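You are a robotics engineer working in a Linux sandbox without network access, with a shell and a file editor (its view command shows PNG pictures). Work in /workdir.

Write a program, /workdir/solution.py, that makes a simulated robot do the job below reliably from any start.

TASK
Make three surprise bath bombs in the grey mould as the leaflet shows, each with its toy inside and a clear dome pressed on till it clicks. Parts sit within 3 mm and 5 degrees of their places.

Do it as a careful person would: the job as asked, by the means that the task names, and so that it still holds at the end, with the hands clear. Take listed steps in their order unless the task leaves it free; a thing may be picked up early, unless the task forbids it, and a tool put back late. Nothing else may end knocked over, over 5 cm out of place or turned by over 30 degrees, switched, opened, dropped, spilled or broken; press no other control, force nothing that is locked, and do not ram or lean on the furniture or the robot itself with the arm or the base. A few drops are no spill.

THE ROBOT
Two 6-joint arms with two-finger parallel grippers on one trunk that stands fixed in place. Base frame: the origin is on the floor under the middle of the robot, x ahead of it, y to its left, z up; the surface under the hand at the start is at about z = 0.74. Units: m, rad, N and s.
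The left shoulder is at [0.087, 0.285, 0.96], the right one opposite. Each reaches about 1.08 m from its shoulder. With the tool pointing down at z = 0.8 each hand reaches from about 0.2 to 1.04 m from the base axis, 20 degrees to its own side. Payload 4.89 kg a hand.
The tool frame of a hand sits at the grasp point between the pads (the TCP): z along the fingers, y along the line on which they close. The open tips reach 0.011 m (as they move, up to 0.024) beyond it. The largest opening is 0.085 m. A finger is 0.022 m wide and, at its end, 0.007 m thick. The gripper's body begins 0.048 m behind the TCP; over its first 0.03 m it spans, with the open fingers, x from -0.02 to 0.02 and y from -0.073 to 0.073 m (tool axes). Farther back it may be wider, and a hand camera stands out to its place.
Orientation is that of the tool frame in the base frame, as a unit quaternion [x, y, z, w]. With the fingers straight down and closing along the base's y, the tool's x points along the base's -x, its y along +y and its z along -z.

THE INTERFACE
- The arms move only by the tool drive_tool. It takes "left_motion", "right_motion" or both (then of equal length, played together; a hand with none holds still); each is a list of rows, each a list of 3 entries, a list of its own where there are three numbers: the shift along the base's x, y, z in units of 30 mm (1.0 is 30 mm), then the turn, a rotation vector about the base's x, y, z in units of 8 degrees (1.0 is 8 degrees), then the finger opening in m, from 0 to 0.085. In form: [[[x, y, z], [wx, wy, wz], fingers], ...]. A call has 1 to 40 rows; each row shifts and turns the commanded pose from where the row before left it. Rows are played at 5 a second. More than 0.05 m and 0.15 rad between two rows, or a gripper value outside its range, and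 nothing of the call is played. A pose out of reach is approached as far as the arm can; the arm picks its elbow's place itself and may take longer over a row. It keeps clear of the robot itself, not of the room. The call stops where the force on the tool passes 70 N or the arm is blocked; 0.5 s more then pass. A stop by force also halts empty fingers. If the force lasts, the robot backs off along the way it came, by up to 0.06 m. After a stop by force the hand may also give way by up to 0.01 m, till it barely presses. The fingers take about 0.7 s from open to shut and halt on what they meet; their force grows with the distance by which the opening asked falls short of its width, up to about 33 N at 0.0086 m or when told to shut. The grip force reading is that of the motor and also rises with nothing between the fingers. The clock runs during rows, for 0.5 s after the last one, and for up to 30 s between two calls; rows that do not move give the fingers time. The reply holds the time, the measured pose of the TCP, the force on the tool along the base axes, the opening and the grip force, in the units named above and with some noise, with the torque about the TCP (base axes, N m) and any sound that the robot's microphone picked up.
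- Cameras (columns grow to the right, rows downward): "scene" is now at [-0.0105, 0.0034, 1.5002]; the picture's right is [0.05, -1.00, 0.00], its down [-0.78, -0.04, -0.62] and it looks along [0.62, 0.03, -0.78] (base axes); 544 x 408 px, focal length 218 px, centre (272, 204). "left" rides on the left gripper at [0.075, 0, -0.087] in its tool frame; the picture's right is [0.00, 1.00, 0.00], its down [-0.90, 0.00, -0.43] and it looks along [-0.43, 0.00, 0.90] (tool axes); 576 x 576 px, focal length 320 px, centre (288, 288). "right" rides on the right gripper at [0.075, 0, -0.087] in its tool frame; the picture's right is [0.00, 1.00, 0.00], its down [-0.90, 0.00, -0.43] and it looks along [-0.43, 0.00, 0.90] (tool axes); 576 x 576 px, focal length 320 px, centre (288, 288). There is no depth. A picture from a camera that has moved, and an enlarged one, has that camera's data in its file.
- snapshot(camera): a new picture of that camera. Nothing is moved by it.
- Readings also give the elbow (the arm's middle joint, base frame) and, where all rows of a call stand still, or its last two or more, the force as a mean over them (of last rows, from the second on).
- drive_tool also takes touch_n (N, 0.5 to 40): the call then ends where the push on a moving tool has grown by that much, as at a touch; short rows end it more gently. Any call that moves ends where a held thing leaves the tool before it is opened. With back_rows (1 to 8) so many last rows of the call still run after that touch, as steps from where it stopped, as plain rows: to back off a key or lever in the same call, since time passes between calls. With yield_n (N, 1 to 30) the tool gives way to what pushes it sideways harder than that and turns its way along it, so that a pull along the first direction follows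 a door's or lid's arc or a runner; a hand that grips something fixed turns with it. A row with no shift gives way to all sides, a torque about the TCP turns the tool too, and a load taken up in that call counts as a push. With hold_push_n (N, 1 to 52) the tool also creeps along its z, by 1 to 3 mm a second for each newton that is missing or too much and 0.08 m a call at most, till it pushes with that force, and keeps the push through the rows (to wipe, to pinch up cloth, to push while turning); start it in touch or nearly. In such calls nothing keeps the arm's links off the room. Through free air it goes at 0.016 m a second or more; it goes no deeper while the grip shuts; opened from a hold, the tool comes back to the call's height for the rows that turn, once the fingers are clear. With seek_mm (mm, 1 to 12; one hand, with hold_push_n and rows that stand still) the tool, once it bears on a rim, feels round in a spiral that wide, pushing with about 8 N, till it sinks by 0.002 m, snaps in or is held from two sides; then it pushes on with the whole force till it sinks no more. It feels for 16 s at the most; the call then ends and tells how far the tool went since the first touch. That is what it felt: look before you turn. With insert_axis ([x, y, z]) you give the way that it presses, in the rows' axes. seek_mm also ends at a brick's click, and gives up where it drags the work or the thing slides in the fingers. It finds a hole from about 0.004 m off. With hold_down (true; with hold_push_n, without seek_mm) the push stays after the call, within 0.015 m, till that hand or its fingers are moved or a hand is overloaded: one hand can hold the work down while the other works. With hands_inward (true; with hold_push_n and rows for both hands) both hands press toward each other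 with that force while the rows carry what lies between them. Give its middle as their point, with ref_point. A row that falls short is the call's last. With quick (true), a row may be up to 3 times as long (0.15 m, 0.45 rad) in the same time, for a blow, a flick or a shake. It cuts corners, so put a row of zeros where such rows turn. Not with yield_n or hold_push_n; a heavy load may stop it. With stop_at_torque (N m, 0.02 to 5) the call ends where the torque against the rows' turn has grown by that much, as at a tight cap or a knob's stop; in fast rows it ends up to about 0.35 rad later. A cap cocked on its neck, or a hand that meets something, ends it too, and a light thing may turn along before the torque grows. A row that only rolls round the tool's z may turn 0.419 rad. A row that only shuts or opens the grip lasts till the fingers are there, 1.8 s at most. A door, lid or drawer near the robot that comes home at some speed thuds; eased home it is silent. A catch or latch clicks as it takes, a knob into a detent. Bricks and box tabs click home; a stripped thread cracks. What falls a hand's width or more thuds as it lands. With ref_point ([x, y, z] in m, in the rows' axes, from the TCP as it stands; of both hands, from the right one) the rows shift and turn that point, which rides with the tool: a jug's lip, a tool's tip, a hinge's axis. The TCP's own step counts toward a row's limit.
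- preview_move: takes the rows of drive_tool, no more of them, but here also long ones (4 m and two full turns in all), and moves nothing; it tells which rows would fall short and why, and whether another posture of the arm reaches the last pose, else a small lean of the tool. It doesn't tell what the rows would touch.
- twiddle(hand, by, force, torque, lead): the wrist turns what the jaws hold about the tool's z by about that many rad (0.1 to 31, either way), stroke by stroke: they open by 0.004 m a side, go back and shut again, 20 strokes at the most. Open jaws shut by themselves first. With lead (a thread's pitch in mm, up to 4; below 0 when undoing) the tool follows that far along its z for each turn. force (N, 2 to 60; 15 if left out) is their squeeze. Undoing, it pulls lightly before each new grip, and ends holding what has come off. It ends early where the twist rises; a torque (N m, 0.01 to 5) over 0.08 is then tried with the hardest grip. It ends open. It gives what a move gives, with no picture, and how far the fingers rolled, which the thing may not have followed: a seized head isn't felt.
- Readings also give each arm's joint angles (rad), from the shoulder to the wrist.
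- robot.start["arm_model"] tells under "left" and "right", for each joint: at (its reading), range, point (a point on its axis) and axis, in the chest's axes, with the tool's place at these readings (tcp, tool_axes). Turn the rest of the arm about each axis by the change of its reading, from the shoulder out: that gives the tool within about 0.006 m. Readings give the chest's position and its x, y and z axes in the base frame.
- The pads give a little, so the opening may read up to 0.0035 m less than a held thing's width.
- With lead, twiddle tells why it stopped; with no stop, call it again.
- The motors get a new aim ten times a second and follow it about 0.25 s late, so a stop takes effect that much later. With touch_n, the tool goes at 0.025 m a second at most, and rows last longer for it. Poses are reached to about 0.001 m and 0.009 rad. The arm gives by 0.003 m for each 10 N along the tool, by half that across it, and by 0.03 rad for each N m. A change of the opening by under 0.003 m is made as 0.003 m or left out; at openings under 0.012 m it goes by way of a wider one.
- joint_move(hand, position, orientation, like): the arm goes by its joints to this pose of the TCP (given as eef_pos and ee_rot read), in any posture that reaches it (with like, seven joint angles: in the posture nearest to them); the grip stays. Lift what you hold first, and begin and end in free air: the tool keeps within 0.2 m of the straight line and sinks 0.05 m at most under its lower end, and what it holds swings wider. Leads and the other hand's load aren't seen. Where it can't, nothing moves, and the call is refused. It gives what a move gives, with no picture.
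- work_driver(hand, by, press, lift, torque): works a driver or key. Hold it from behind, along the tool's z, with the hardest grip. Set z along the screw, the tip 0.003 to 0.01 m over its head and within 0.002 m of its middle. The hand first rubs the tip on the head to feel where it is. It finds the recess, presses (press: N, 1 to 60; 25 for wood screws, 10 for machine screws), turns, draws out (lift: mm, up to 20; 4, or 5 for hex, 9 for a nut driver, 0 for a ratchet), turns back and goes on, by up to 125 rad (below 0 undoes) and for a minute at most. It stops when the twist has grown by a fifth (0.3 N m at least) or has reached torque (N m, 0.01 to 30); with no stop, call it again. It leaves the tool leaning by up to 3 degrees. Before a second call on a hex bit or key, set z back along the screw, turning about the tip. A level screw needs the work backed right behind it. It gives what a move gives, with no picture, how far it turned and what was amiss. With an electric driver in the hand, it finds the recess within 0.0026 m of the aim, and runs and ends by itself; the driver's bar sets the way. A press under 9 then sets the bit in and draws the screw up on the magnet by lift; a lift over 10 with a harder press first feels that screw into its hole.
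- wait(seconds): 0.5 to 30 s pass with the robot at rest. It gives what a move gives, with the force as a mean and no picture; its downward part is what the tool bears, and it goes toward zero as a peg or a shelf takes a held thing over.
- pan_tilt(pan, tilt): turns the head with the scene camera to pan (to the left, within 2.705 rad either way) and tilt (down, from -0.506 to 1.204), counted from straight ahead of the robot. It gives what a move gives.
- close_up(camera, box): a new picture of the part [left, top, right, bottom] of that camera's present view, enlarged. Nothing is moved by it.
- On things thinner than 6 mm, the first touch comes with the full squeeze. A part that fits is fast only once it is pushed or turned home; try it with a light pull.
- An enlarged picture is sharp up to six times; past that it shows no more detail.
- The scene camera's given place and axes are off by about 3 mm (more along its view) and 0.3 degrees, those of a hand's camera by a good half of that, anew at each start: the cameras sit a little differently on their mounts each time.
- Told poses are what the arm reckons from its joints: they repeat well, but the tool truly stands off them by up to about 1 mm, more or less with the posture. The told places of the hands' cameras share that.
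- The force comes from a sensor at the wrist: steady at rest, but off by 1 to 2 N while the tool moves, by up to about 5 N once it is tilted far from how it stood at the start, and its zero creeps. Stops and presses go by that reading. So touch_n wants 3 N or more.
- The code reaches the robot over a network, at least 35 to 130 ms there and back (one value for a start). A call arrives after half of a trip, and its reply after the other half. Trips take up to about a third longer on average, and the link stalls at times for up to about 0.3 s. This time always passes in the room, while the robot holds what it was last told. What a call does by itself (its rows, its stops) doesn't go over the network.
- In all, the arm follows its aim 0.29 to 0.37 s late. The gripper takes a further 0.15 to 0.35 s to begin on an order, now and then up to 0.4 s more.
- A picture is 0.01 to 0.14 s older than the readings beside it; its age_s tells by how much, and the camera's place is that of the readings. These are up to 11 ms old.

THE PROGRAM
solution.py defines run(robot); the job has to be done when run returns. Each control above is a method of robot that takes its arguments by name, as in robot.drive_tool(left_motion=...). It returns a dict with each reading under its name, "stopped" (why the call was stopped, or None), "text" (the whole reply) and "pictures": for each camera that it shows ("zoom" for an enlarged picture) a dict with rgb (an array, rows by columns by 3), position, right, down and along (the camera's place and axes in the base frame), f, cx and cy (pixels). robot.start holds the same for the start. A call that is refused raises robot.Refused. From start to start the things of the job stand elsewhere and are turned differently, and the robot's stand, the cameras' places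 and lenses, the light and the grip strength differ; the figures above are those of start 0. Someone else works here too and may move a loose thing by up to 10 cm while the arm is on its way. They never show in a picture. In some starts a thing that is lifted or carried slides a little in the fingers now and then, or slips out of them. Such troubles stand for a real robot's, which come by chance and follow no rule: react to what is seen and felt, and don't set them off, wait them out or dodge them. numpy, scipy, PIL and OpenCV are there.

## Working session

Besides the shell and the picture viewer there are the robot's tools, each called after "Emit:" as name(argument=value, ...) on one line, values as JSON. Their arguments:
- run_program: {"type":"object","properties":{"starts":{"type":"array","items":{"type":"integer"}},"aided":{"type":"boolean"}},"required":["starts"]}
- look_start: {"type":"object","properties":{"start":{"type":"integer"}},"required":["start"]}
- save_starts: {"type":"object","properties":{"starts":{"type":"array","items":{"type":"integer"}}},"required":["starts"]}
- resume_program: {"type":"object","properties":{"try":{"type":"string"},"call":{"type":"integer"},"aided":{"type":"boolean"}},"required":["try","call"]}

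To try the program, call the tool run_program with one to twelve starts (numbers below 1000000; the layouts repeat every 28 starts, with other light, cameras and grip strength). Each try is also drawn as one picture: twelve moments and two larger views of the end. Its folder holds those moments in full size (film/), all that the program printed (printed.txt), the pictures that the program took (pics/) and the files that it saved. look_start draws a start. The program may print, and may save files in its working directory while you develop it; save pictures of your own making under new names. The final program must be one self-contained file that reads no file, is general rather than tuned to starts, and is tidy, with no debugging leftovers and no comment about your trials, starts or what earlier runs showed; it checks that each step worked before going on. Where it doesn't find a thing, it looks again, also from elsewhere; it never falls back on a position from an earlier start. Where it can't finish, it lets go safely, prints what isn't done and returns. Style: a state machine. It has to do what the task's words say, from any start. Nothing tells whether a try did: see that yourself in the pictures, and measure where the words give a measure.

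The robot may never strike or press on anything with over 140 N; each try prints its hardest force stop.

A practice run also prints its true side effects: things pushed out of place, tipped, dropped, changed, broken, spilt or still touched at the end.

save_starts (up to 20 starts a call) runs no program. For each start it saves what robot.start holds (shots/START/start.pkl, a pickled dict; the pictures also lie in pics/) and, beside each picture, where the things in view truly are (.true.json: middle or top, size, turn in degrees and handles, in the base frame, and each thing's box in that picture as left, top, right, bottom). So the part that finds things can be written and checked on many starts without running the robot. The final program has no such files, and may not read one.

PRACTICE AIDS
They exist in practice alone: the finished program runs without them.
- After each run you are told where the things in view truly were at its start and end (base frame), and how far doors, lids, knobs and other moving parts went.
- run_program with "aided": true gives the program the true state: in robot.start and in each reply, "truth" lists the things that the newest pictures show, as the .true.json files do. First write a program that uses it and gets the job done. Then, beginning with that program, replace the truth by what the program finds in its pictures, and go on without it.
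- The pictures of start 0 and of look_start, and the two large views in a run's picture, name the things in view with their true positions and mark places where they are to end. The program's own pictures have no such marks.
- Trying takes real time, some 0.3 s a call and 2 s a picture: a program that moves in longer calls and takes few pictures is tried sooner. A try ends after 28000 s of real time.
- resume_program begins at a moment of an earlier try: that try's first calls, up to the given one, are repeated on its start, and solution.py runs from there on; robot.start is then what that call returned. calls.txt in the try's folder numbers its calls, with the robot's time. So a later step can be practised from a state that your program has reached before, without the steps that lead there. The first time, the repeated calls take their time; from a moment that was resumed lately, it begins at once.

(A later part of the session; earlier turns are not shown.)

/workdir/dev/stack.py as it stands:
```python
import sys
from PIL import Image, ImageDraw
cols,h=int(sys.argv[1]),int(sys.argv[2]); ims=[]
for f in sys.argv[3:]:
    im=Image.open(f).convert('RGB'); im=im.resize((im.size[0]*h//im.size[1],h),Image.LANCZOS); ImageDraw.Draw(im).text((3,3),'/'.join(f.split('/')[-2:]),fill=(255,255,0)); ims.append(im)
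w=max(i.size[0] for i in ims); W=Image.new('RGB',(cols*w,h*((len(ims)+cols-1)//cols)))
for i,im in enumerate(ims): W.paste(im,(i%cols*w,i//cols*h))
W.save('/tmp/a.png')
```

Emit:
run_program(starts=[32,33,35,37,38,40,41], aided=true)

```text
start 32: the program ran to its end; ended at 741 s after 360 calls; force stops 0; side effects: none; picture: runs/028_start32/film.png
truly, at the start (base frame, m): three cup mould middle [0.657, -0.004, 0.749], turned 119.0 degrees; lower shell middle [0.625, 0.2, 0.761], turned -90.0 degrees; tiny toy duck middle [0.731, -0.186, 0.758], turned -117.0 degrees; upper shell middle [0.763, 0.271, 0.759], turned 35.0 degrees; lower shell middle [0.59, 0.382, 0.761], turned 62.0 degrees; tiny toy fish middle [0.645, -0.253, 0.758], turned -2.0 degrees; upper shell middle [0.715, 0.2, 0.759], turned -90.0 degrees; lower shell middle [0.674, 0.293, 0.761], turned 67.0 degrees; tiny toy frog middle [0.566, -0.217, 0.758], turned 116.0 degrees; upper shell middle [0.703, 0.378, 0.759], turned 148.0 degrees; mould dome middle [0.539, -0.286, 0.768], turned -105.0 degrees; mould dome middle [0.751, -0.316, 0.773], turned -91.0 degrees; mould dome middle [0.702, -0.391, 0.773], turned -91.0 degrees; toy and dome board middle [0.664, -0.303, 0.744], turned -91.0 degrees; shell board middle [0.67, 0.285, 0.744], turned -90.0 degrees; kitchen scale tare button middle [0.817, 0.39, 0.759], slid to -0.0 (shut 0.0, open 0.002)
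truly, at the end (base frame, m): three cup mould middle [0.657, -0.005, 0.749], turned 119.0 degrees; lower shell middle [0.69, -0.077, 0.761], turned -106.0 degrees; upper shell middle [0.691, -0.077, 0.783], turned 4.0 degrees; lower shell middle [0.652, -0.007, 0.761], turned 15.0 degrees; upper shell middle [0.652, -0.007, 0.783], turned -121.0 degrees; lower shell middle [0.614, 0.062, 0.761], turned 51.0 degrees; upper shell middle [0.614, 0.063, 0.783], turned 117.0 degrees; mould dome middle [0.69, -0.078, 0.777], turned -108.0 degrees; mould dome middle [0.614, 0.063, 0.777], turned -96.0 degrees; mould dome middle [0.652, -0.008, 0.777], turned -82.0 degrees; toy and dome board middle [0.664, -0.303, 0.744], turned -91.0 degrees; shell board middle [0.67, 0.285, 0.744], turned -90.0 degrees
truly, parts that move: kitchen scale tare button slides from 0 (shut) to 2 (open) mm: -0 at the start, -0 to -0 on the way, -0 at the end; mould lid turns from 0 (shut) to 172 (open) degrees: -0 at the start, -0 to -0 on the way, -0 at the end
741 All three bath bombs are made.
real 480 s

start 33: the program ran to its end; ended at 695 s after 358 calls; force stops 0; side effects: none; picture: runs/028_start33/film.png
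truly, at the start (base frame, m): three cup mould middle [0.664, 0.051, 0.749], turned -123.0 degrees; lower shell middle [0.584, 0.248, 0.761], turned -96.0 degrees; tiny toy duck middle [0.557, -0.192, 0.758], turned 164.0 degrees; upper shell middle [0.732, 0.35, 0.759], turned 61.0 degrees; lower shell middle [0.603, 0.417, 0.761], turned -88.0 degrees; tiny toy fish middle [0.619, -0.264, 0.758], turned 4.0 degrees; upper shell middle [0.699, 0.25, 0.759], turned -88.0 degrees; lower shell middle [0.587, 0.346, 0.761], turned -146.0 degrees; tiny toy frog middle [0.65, -0.356, 0.758], turned -75.0 degrees; upper shell middle [0.693, 0.42, 0.759], turned -88.0 degrees; mould dome middle [0.638, -0.17, 0.773], turned -45.0 degrees; mould dome middle [0.694, -0.263, 0.773], turned -87.0 degrees; mould dome middle [0.735, -0.342, 0.773], turned 62.0 degrees; shell board middle [0.651, 0.334, 0.744], turned -88.0 degrees; toy and dome board middle [0.654, -0.265, 0.744], turned -87.0 degrees; kitchen scale tare button middle [0.817, 0.44, 0.759], slid to -0.0 (shut 0.0, open 0.002)
truly, at the end (base frame, m): three cup mould middle [0.664, 0.051, 0.749], turned -123.0 degrees; lower shell middle [0.712, 0.114, 0.761], turned -114.0 degrees; upper shell middle [0.712, 0.114, 0.783], turned 43.0 degrees; lower shell middle [0.668, 0.047, 0.761], turned -152.0 degrees; upper shell middle [0.669, 0.047, 0.783], turned -108.0 degrees; lower shell middle [0.625, -0.019, 0.761], turned -178.0 degrees; upper shell middle [0.624, -0.02, 0.783], turned -137.0 degrees; mould dome middle [0.713, 0.114, 0.777], turned -33.0 degrees; mould dome middle [0.625, -0.019, 0.777], turned -61.0 degrees; mould dome middle [0.669, 0.048, 0.777], turned 89.0 degrees; shell board middle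 [0.651, 0.334, 0.744], turned -88.0 degrees; toy and dome board middle [0.654, -0.265, 0.744], turned -87.0 degrees
truly, parts that move: kitchen scale tare button slides from 0 (shut) to 2 (open) mm: -0 at the start, -0 to -0 on the way, -0 at the end
695 All three bath bombs are made.
real 455 s

start 35: the program ran to its end; ended at 768 s after 382 calls; force stops 0; side effects: none; picture: runs/028_start35/film.png
truly, at the start (base frame, m): three cup mould middle [0.673, -0.053, 0.749], turned 82.0 degrees; lower shell middle [0.576, 0.15, 0.761], turned -103.0 degrees; tiny toy duck middle [0.587, -0.361, 0.758], turned 134.0 degrees; upper shell middle [0.683, 0.22, 0.759], turned -19.0 degrees; lower shell middle [0.625, 0.32, 0.761], turned -90.0 degrees; tiny toy fish middle [0.603, -0.308, 0.758], turned 10.0 degrees; upper shell middle [0.715, 0.15, 0.759], turned -90.0 degrees; lower shell middle [0.592, 0.232, 0.761], turned 167.0 degrees; tiny toy frog middle [0.561, -0.284, 0.758], turned 114.0 degrees; upper shell middle [0.727, 0.306, 0.759], turned -144.0 degrees; mould dome middle [0.676, -0.243, 0.773], turned -39.0 degrees; mould dome middle [0.672, -0.341, 0.773], turned -51.0 degrees; mould dome middle [0.707, -0.444, 0.773], turned -171.0 degrees; toy and dome board middle [0.656, -0.354, 0.744], turned -92.0 degrees; shell board middle [0.67, 0.235, 0.744], turned -90.0 degrees; measuring jug middle [0.865, -0.475, 0.812], turned -90.0 degrees
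truly, at the end (base frame, m): three cup mould middle [0.669, -0.051, 0.749], turned 80.0 degrees; lower shell middle [0.651, -0.129, 0.761], turned -129.0 degrees; upper shell middle [0.651, -0.129, 0.783], turned -56.0 degrees; lower shell middle [0.664, -0.049, 0.761], turned -110.0 degrees; upper shell middle [0.664, -0.049, 0.783], turned -95.0 degrees; lower shell middle [0.677, 0.03, 0.761], turned 142.0 degrees; upper shell middle [0.677, 0.029, 0.783], turned -167.0 degrees; mould dome middle [0.663, -0.05, 0.777], turned -21.0 degrees; mould dome middle [0.676, 0.029, 0.777], turned -30.0 degrees; mould dome middle [0.65, -0.129, 0.777], turned -138.0 degrees; toy and dome board middle [0.656, -0.354, 0.744], turned -92.0 degrees
truly, parts that move: kitchen scale tare button slides from 0 (shut) to 2 (open) mm: -0 at the start, -0 to -0 on the way, -0 at the end
708 dome for the green cup: the hand was held up
768 All three bath bombs are made.
real 538 s

start 37: the program ran to its end; ended at 746 s after 408 calls; force stops 0; side effects: none; picture: runs/028_start37/film.png
truly, at the start (base frame, m): three cup mould middle [0.566, -0.113, 0.749], turned 105.0 degrees; lower shell middle [0.54, 0.079, 0.761], turned 5.0 degrees; tiny toy duck middle [0.507, -0.273, 0.75], turned -2.0 degrees; upper shell middle [0.648, 0.177, 0.759], turned -90.0 degrees; lower shell middle [0.598, 0.259, 0.761], turned 11.0 degrees; tiny toy fish middle [0.539, -0.504, 0.758], turned 130.0 degrees; upper shell middle [0.724, 0.191, 0.759], turned 1.0 degrees; lower shell middle [0.571, 0.166, 0.761], turned 138.0 degrees; tiny toy frog middle [0.69, -0.251, 0.75], turned -44.0 degrees; upper shell middle [0.689, 0.057, 0.759], turned 90.0 degrees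; mould dome middle [0.66, -0.317, 0.773], turned -90.0 degrees; mould dome middle [0.66, -0.405, 0.773], turned -90.0 degrees; mould dome middle [0.547, -0.377, 0.773], turned 133.0 degrees; toy and dome board middle [0.62, -0.405, 0.744], turned -90.0 degrees; measuring jug middle [0.815, -0.525, 0.812], turned -90.0 degrees; shell board middle [0.62, 0.185, 0.744], turned -90.0 degrees
truly, at the end (base frame, m): three cup mould middle [0.565, -0.113, 0.749], turned 105.0 degrees; lower shell middle [0.58, -0.191, 0.761], turned -23.0 degrees; upper shell middle [0.579, -0.191, 0.783], turned -118.0 degrees; lower shell middle [0.559, -0.114, 0.761], turned -20.0 degrees; tiny toy fish middle [0.559, -0.114, 0.77], turned 75.0 degrees; upper shell middle [0.724, 0.191, 0.759], turned 1.0 degrees; lower shell middle [0.539, -0.037, 0.761], turned 109.0 degrees; upper shell middle [0.539, -0.037, 0.783], turned 59.0 degrees; mould dome middle [0.539, -0.037, 0.777], turned -46.0 degrees; mould dome middle [0.66, -0.405, 0.773], turned -90.0 degrees; mould dome middle [0.58, -0.192, 0.777], turned 164.0 degrees; toy and dome board middle [0.62, -0.405, 0.744], turned -90.0 degrees
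truly, parts that move: kitchen scale tare button slides from 0 (shut) to 2 (open) mm: -0 at the start, -0 to -0 on the way, -0 at the end
162 green lower shell: the grip missed
206 green lower shell: it slipped out
545 yellow upper shell: no room for the hand
552 yellow upper shell: no room for the hand
558 yellow upper shell: no room for the hand
565 yellow upper shell: no room for the hand
571 yellow upper shell: no room for the hand
577 yellow upper shell: no room for the hand
584 yellow upper shell: no room for the hand
746 Not done: yellow upper shell, dome for the blue cup
real 478 s

start 38: the program ran to its end; ended at 797 s after 407 calls; force stops 0; side effects: none; picture: runs/028_start38/film.png
truly, at the start (base frame, m): three cup mould middle [0.625, -0.081, 0.749], turned 90.0 degrees; lower shell middle [0.575, 0.15, 0.761], turned -90.0 degrees; tiny toy duck middle [0.599, -0.377, 0.758], turned 139.0 degrees; upper shell middle [0.663, 0.172, 0.759], turned 176.0 degrees; lower shell middle [0.521, 0.334, 0.761], turned -48.0 degrees; tiny toy fish middle [0.562, -0.334, 0.758], turned 73.0 degrees; upper shell middle [0.664, 0.091, 0.757], turned -126.0 degrees; lower shell middle [0.563, 0.219, 0.761], turned 163.0 degrees; tiny toy frog middle [0.552, -0.398, 0.758], turned -166.0 degrees; upper shell middle [0.665, 0.32, 0.759], turned -90.0 degrees; mould dome middle [0.66, -0.267, 0.773], turned -90.0 degrees; mould dome middle [0.66, -0.355, 0.773], turned -90.0 degrees; mould dome middle [0.668, -0.456, 0.773], turned -58.0 degrees; leaflet middle [0.832, -0.06, 0.873], turned -90.0 degrees; toy and dome board middle [0.62, -0.355, 0.744], turned -90.0 degrees; shell board middle [0.62, 0.235, 0.744], turned -90.0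 degrees
truly, at the end (base frame, m): three cup mould middle [0.623, -0.081, 0.749], turned 90.0 degrees; lower shell middle [0.618, -0.161, 0.761], turned -75.0 degrees; upper shell middle [0.619, -0.161, 0.783], turned 165.0 degrees; lower shell middle [0.617, -0.08, 0.761], turned -77.0 degrees; upper shell middle [0.617, -0.08, 0.783], turned -98.0 degrees; lower shell middle [0.617, 0.0, 0.761], turned 136.0 degrees; upper shell middle [0.618, 0.0, 0.783], turned -110.0 degrees; mould dome middle [0.617, -0.081, 0.777], turned -62.0 degrees; mould dome middle [0.617, -0.001, 0.777], turned -51.0 degrees; mould dome middle [0.617, -0.161, 0.777], turned -16.0 degrees; toy and dome board middle [0.62, -0.355, 0.744], turned -90.0 degrees; shell board middle [0.62, 0.235, 0.744], turned -90.0 degrees
truly, parts that move: kitchen scale tare button slides from 0 (shut) to 2 (open) mm: -0 at the start, -0 to -0 on the way, -0 at the end
371 frog: it slipped out
542 purple upper shell: it slipped out
797 All three bath bombs are made.
real 530 s

start 40: the program ran to its end; ended at 842 s after 441 calls; force stops 0; side effects: none; picture: runs/028_start40/film.png
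truly, at the start (base frame, m): three cup mould middle [0.704, -0.102, 0.749], turned -84.0 degrees; lower shell middle [0.634, 0.081, 0.761], turned -156.0 degrees; upper shell middle [0.715, 0.185, 0.759], turned -90.0 degrees; lower shell middle [0.577, 0.283, 0.761], turned -162.0 degrees; tiny toy fish middle [0.546, -0.512, 0.748], turned 95.0 degrees; upper shell middle [0.734, 0.123, 0.759], turned -3.0 degrees; lower shell middle [0.603, 0.187, 0.761], turned -84.0 degrees; tiny toy frog middle [0.696, -0.34, 0.758], turned 109.0 degrees; upper shell middle [0.715, 0.27, 0.759], turned -90.0 degrees; mould dome middle [0.585, -0.249, 0.769], turned 140.0 degrees; mould dome middle [0.601, -0.384, 0.773], turned 99.0 degrees; mould dome middle [0.648, -0.503, 0.773], turned 98.0 degrees; shell board middle [0.67, 0.185, 0.744], turned -90.0 degrees; kitchen scale tare button middle [0.817, 0.29, 0.759], slid to -0.0 (shut 0.0, open 0.002); kitchen scale middle [0.903, 0.345, 0.749], turned -90.0 degrees; toy and dome board middle [0.67, -0.405, 0.744], turned -90.0 degrees
truly, at the end (base frame, m): three cup mould middle [0.704, -0.102, 0.749], turned -84.0 degrees; lower shell middle [0.701, -0.022, 0.761], turned -164.0 degrees; upper shell middle [0.701, -0.024, 0.783], turned -84.0 degrees; lower shell middle [0.71, -0.102, 0.761], turned 173.0 degrees; upper shell middle [0.71, -0.102, 0.783], turned -10.0 degrees; lower shell middle [0.718, -0.182, 0.761], turned -110.0 degrees; tiny toy frog middle [0.718, -0.181, 0.77], turned -113.0 degrees; upper shell middle [0.708, 0.034, 0.759], turned 171.0 degrees; mould dome middle [0.585, -0.249, 0.769], turned 140.0 degrees; mould dome middle [0.71, -0.102, 0.777], turned 138.0 degrees; mould dome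 middle [0.702, -0.022, 0.777], turned 179.0 degrees; toy and dome board middle [0.67, -0.405, 0.744], turned -90.0 degrees
truly, parts that move: kitchen scale tare button slides from 0 (shut) to 2 (open) mm: -0 at the start, -0 to -0 on the way, -0 at the end
312 fish: it slipped out
614 purple upper shell: it slipped out
647 purple upper shell: it slipped out
660 purple upper shell: out of reach
671 purple upper shell: out of reach
683 purple upper shell: out of reach
695 purple upper shell: out of reach
707 purple upper shell: out of reach
842 Not done: purple upper shell, dome for the green cup
real 565 s

start 41: the program ran to its end; ended at 742 s after 365 calls; force stops 0; side effects: none; picture: runs/028_start41/film.png
truly, at the start (base frame, m): three cup mould middle [0.603, -0.016, 0.749], turned -93.0 degrees; lower shell middle [0.493, 0.203, 0.761], turned -71.0 degrees; upper shell middle [0.478, 0.126, 0.752], turned -78.0 degrees; lower shell middle [0.535, 0.357, 0.761], turned -179.0 degrees; tiny toy fish middle [0.686, -0.295, 0.75], turned -62.0 degrees; upper shell middle [0.614, 0.15, 0.759], turned 91.0 degrees; lower shell middle [0.525, 0.285, 0.761], turned -90.0 degrees; upper shell middle [0.633, 0.231, 0.759], turned -52.0 degrees; mould dome middle [0.572, -0.212, 0.773], turned 84.0 degrees; mould dome middle [0.517, -0.311, 0.773], turned -175.0 degrees; mould dome middle [0.603, -0.327, 0.773], turned 4.0 degrees; measuring jug middle [0.765, -0.425, 0.812], turned -90.0 degrees; toy and dome board middle [0.558, -0.336, 0.744], turned -89.0 degrees; kitchen scale tare button middle [0.717, 0.39, 0.759], slid to -0.0 (shut 0.0, open 0.002); shell board middle [0.57, 0.285, 0.744], turned -90.0 degrees; leaflet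 middle [0.782, -0.01, 0.873], turned -90.0 degrees
truly, at the end (base frame, m): three cup mould middle [0.6, -0.017, 0.749], turned -92.0 degrees; lower shell middle [0.609, 0.063, 0.761], turned -71.0 degrees; upper shell middle [0.61, 0.064, 0.783], turned -20.0 degrees; lower shell middle [0.607, -0.017, 0.761], turned 119.0 degrees; upper shell middle [0.608, -0.017, 0.783], turned 115.0 degrees; lower shell middle [0.604, -0.097, 0.761], turned -122.0 degrees; upper shell middle [0.605, -0.098, 0.783], turned -83.0 degrees; mould dome middle [0.603, -0.097, 0.777], turned 97.0 degrees; mould dome middle [0.609, 0.063, 0.777], turned -145.0 degrees; mould dome middle [0.606, -0.017, 0.777], turned 31.0 degrees; toy and dome board middle [0.558, -0.336, 0.744], turned -89.0 degrees; shell board middle [0.57, 0.285, 0.744], turned -90.0 degrees; measuring jug middle [0.765, -0.425, 0.812], turned -90.0 degrees
truly, parts that move: kitchen scale tare button slides from 0 (shut) to 2 (open) mm: -0 at the start, -0 to -0 on the way, -0 at the end
742 All three bath bombs are made.
real 505 s
```

```bash
cd /workdir; grep -B14 -A8 "held up" runs/028_start35/log.txt | cut -c1-200; echo ==37; grep -m1 -A5 "LOCATE yellow" runs/028_start37/log.txt | cut -c1-200; grep offsets runs/028_start37/log.txt | cut -c1-80; grep -B6 -A8 "slipped" runs/028_start37/log.txt | cut -c1-200; echo ==40; grep -m1 -A40 "LOCATE purple" runs/028_start40/log.txt | cut -c1-250; grep -h -B3 "slipped" runs/028_start{38,40}/log.txt | cut -c1-250
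```

```text
 679 #344    fit f117 Round [700.5  39.8 813.2] t14.2 y19.1 s0.41 err [ 1.8  1.5 -1.1] true t0 y-33.0
 679 #344    fit f118 Round [706.7  40.4 812.7] t20.4 y20.7 s0.32 err [-6.7 -1.5 -2.4] true t0 y-33.0
 679 #344    fit f119 Round [705.   40.  812.4] t1.1 y19.7 s0.70 err [-0.5  0.7 -1.1] true t0 y-33.0
 679 #344    fit f120 Round [704.2  39.7 810.6] t14.7 y20.1 s0.50 err [ 5.3  2.9 -3.7] true t0 y-33.0
 679 #344    fit f121 Round [707.8  41.  808.1] t18.0 y20.7 s0.24 err [-4.4 -1.  -6.7] true t0 y-33.0
 679 #344    fit f122 Round [707.9  41.  810.3] t2.3 y19.7 s0.64 err [ 3.8  2.4 -3.2] true t0 y-33.0
 679 #344    fit f123 Round [703.5  39.3 810. ] t18.2 y19.9 s0.43 err [ 6.   2.6 -4.8] true t0 y-33.0
 679 #344    fit f124 Round [710.9  40.7 803.7] t21.6 y19.5 s0.43 err [ -3.   -1.4 -11.6] true t0 y-33.0
 679 #344    fit f125 Round [704.6  39.9 813.1] t0.5 y19.8 s0.65 err [-0.6  0.7 -0.4] true t0 y-33.0
 679 #344    fit f126 Round [678.6  30.3 771.5] t0.0 y50.1 s0.90 err [-0.4  0.3  0.5] true t0 y-168.0
 679 #344 SET_IN dome for the green cup w 54.5
 679 #344    goal [676.1  29.1 785. ] lean 0.7 held [-1.2 -0.  32.3] planned [ 0.   0.  31.9]
 684 #346    drive [675.2  29.3 793.4] F [-0.5, 0.2, -0.3] w 56.0  
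 687 #347    drive [675.6  29.3 789.4] F [-0.4, 0.2, -0.4] w 56.0 stopped in row 9 (right hand): the force on the tool changed by as much as was asked; the commanded pose now l 
 708 #350 PRINT dome for the green cup: the hand was held up
 708 #350 RECOVER dome for the green cup w 67.2
 708 #350 LOCATE dome for the green cup w 67.2
 716 #355    fit f127 Round [675.6  29.5 754.3] t0.0 y2.7 s0.89 err [-0.3  0.5  1.8] true t0 y-33.0
 716 #355 APPROACH dome for the green cup w 85.3
 721 #359    fit f128 Round [675.6  29.4 753.6] t0.0 y2.7 s0.91 err [-0.4  0.4  1.1] true t0 y-33.0
 721 #359 GRASP dome for the green cup w 85.3
 721 #359    tool [675.6  29.4 785.5] lean 0 roll -8 open 69 width 55 room 6.6 
 731 #364 AIM dome for the green cup w 55.5
==37
 537 #285 LOCATE yellow upper shell w 85.2
 545 #289    fit f071 Round [720.7 191.2 748.6] t17.1 y-3.1 s0.99 err [0.2 0.3 1. ] true t18 y1.0
 545 #289 APPROACH yellow upper shell w 85.2
 545 #290 PRINT yellow upper shell: no room for the hand
 545 #290 RECOVER yellow upper shell w 85.2
 545 #290 LOCATE yellow upper shell w 85.2
  47 #23    offsets [ 1.8 -0.5  0.3] [-1.5 -2.  -1.5] back 733.0 [('pink low', a
 188 #97 APPROACH green lower shell w 85.2
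 191 #101    fit f025 Round [599.6 247.7 747.6] t0.0 y-1.0 s0.94 err [ 0.6 -0.3  0.3] true t0 y139.0
 191 #101 GRASP green lower shell w 85.2
 191 #101    tool [599.5 247.7 781.8] lean 0 roll 3 open 62 width 48 room 0.0 
 203 #106 AIM green lower shell w 47.1
 206 #107    drive [583.1 102.9 847.9] F [-0.8, 0.8, -0.1] w 44.4 stopped in row 13 (left hand): the held thing left the tool; the commanded pose is now the measured one 
 206 #107 PRINT green lower shell: it slipped out
 206 #107 RECOVER green lower shell w 44.4
 206 #107 LOCATE green lower shell w 44.4
 206 #107 SEARCH green lower shell w 44.4
 220 #114    fit f026 Round [586.4 143.5 748.7] t0.3 y1.1 s0.92 err [0.3 0.4 1.4] true t0 y125.0
 220 #114 APPROACH green lower shell w 84.9
 223 #118    fit f027 Round [586.2 143.1 747.5] t0.0 y1.1 s0.94 err [0.2 0.1 0.3] true t0 y125.0
 223 #118 GRASP green lower shell w 84.9
 223 #118    tool [586.2 143.1 781.8] lean 0 roll 1 open 62 width 48 room 0.0 
==40
 590 #303 LOCATE purple upper shell w 85.0
 599 #307    fit f078 Round [714.8 269.6 748.9] t0.3 y-0.4 s1.00 err [-0.3 -0.5  1.9] true t0 y-90.0
 599 #307 APPROACH purple upper shell w 85.0
 602 #311    fit f079 Round [715.2 269.6 747.6] t0.0 y-0.4 s0.81 err [ 0.2 -0.4  0.6] true t0 y-90.0
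 602 #311 GRASP purple upper shell w 85.0
 602 #311    tool [715.2 269.6 771.3] lean 0 roll 1 open 62 width 48 room 0.0 
 614 #316    drive [715.  269.4 795.8] F [-1.0, 0.4, 0.0] w 44.1 stopped in row 6 (left hand): the held thing left the tool; the commanded pose is now the measured one 
 614 #316 PRINT purple upper shell: it slipped out
 614 #316 RECOVER purple upper shell w 44.1
 615 #317 LOCATE purple upper shell w 44.1
 615 #317 SEARCH purple upper shell w 44.1
 628 #324    fit f080 Round [714.7 268.4 749. ] t0.3 y0.6 s1.00 err [-0.4 -0.6  2. ] true t0 y-90.0
 628 #324 APPROACH purple upper shell w 85.0
 631 #328    fit f081 Round [715.  268.6 747.6] t0.0 y0.6 s0.86 err [-0.  -0.4  0.6] true t0 y-90.0
 631 #328 GRASP purple upper shell w 85.0
 631 #328    tool [715.  268.6 771.3] lean 0 roll 2 open 62 width 48 room 0.0 
 643 #333 AIM purple upper shell w 48.0
 647 #334    drive [727.8  44.1 836.9] F [-0.5, 0.6, 0.0] w 44.5 stopped in row 18 (left hand): the held thing left the tool; the commanded pose is now the measured one 
 647 #334 PRINT purple upper shell: it slipped out
 647 #334 RECOVER purple upper shell w 44.5
 647 #334 LOCATE purple upper shell w 44.5
 647 #334 SEARCH purple upper shell w 44.5
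 660 #341    fit f082 Round [707.3  40.8 770.2] t142.7 y12.5 s0.96 err [ 0.1 -0.4  1.7] true t143 y171.0
 660 #341 APPROACH purple upper shell w 85.0
 660 #345 PRINT purple upper shell: out of reach
 660 #345 RECOVER purple upper shell w 85.0
 660 #345 LOCATE purple upper shell w 85.0
 671 #349    fit f083 Round [707.2  40.8 770.3] t142.8 y13.2 s0.96 err [ 0.  -0.4  1.7] true t143 y171.0
 671 #349 APPROACH purple upper shell w 85.0
 671 #353 PRINT purple upper shell: out of reach
 671 #353 RECOVER purple upper shell w 85.0
 671 #353 LOCATE purple upper shell w 85.0
 683 #357    fit f084 Round [707.2  41.  770.2] t142.8 y10.6 s0.96 err [-0.  -0.2  1.7] true t143 y171.0
 683 #357 APPROACH purple upper shell w 85.0
 683 #361 PRINT purple upper shell: out of reach
 683 #361 RECOVER purple upper shell w 85.0
 683 #361 LOCATE purple upper shell w 85.0
 695 #365    fit f085 Round [707.1  40.8 770.2] t142.8 y11.5 s0.97 err [-0.1 -0.4  1.6] true t143 y171.0
 695 #365 APPROACH purple upper shell w 85.0
 695 #369 PRINT purple upper shell: out of reach
 695 #369 RECOVER purple upper shell w 85.0
 356 #185    tool [ 552.1 -398.3  779.7] lean 0 roll 27 open 30 width 16 room 0.0 
 368 #190 AIM frog w 15.9
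 371 #191    drive [ 570.8 -264.5  845.9] F [-0.3, 0.3, 0.0] w 5.9 stopped in row 12 (right hand): the held thing left the tool; the commanded pose is now the measured one 
 371 #191 PRINT frog: it slipped out
--
 531 #278 GRASP purple upper shell w 85.1
 531 #278    tool [665.  319.9 771.3] lean 0 roll -3 open 62 width 48 room 0.0 
 542 #283    drive [664.6 320.  796.2] F [-0.9, 0.2, -0.3] w 44.4 stopped in row 6 (left hand): the held thing left the tool; the commanded pose is now the measured one 
 542 #283 PRINT purple upper shell: it slipped out
--
 296 #152    tool [ 529.6 -513.8  769.2] lean 33 roll 40 open 35 width 23 room 0.0 turning
 308 #157 PUT_DOWN fish w 22.2
 312 #159    drive [ 551.  -487.5  844.2] F [1.3, -0.3, 0.2] w 5.5 stopped in row 14 (right hand): the held thing left the tool; the commanded pose is now the measured one ['heard: thud']
 312 #159 PRINT fish: it slipped out
--
 602 #311 GRASP purple upper shell w 85.0
 602 #311    tool [715.2 269.6 771.3] lean 0 roll 1 open 62 width 48 room 0.0 
 614 #316    drive [715.  269.4 795.8] F [-1.0, 0.4, 0.0] w 44.1 stopped in row 6 (left hand): the held thing left the tool; the commanded pose is now the measured one 
 614 #316 PRINT purple upper shell: it slipped out
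--
 631 #328    tool [715.  268.6 771.3] lean 0 roll 2 open 62 width 48 room 0.0 
 643 #333 AIM purple upper shell w 48.0
 647 #334    drive [727.8  44.1 836.9] F [-0.5, 0.6, 0.0] w 44.5 stopped in row 18 (left hand): the held thing left the tool; the commanded pose is now the measured one 
 647 #334 PRINT purple upper shell: it slipped out
```

```bash
cd /workdir; python3 dev/stack.py 3 520 runs/028_start35/f125_* runs/028_start40/f082_*; python3 - <<'EOF'
from PIL import Image
import glob
a=Image.open(glob.glob('/workdir/runs/028_start35/f125_*')[0]); b=Image.open(glob.glob('/workdir/runs/028_start40/f082_*')[0])
a=a.resize((700,700)); b=b.resize((1000,500)); o=Image.new('RGB',(1700,700)); o.paste(a,(0,0)); o.paste(b,(700,0)); o.save('/tmp/a.png')
EOF
grep -h -A3 "AIM dome" runs/028*/log.txt runs/024*/log.txt | grep "Round" | awk '{print $(NF-9),$(NF-8),$(NF-7)}' | grep -o "s0\.[0-9]*" | awk 'NR%2==1' | sort | tr '\n' ' '; echo; grep -h "AIM dome" runs/028*/log.txt | awk '{print $NF}' | tr '\n' ' '
```

```text
s0.51 s0.52 s0.58 s0.61 s0.62 s0.63 s0.66 s0.66 s0.67 s0.69 s0.69 s0.70 s0.70 s0.70 s0.71 s0.71 s0.71 s0.72 s0.72 s0.73 s0.74 s0.74 s0.74 s0.75 s0.77 s0.79 s0.79 s0.81 s0.83 s0.83 s0.85 s0.90 
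54.0 54.4 54.8 54.8 54.8 54.8 54.0 53.6 54.5 55.5 54.3 54.3 53.6 54.8 54.4 53.8 53.8 54.1 54.4 54.1 
```

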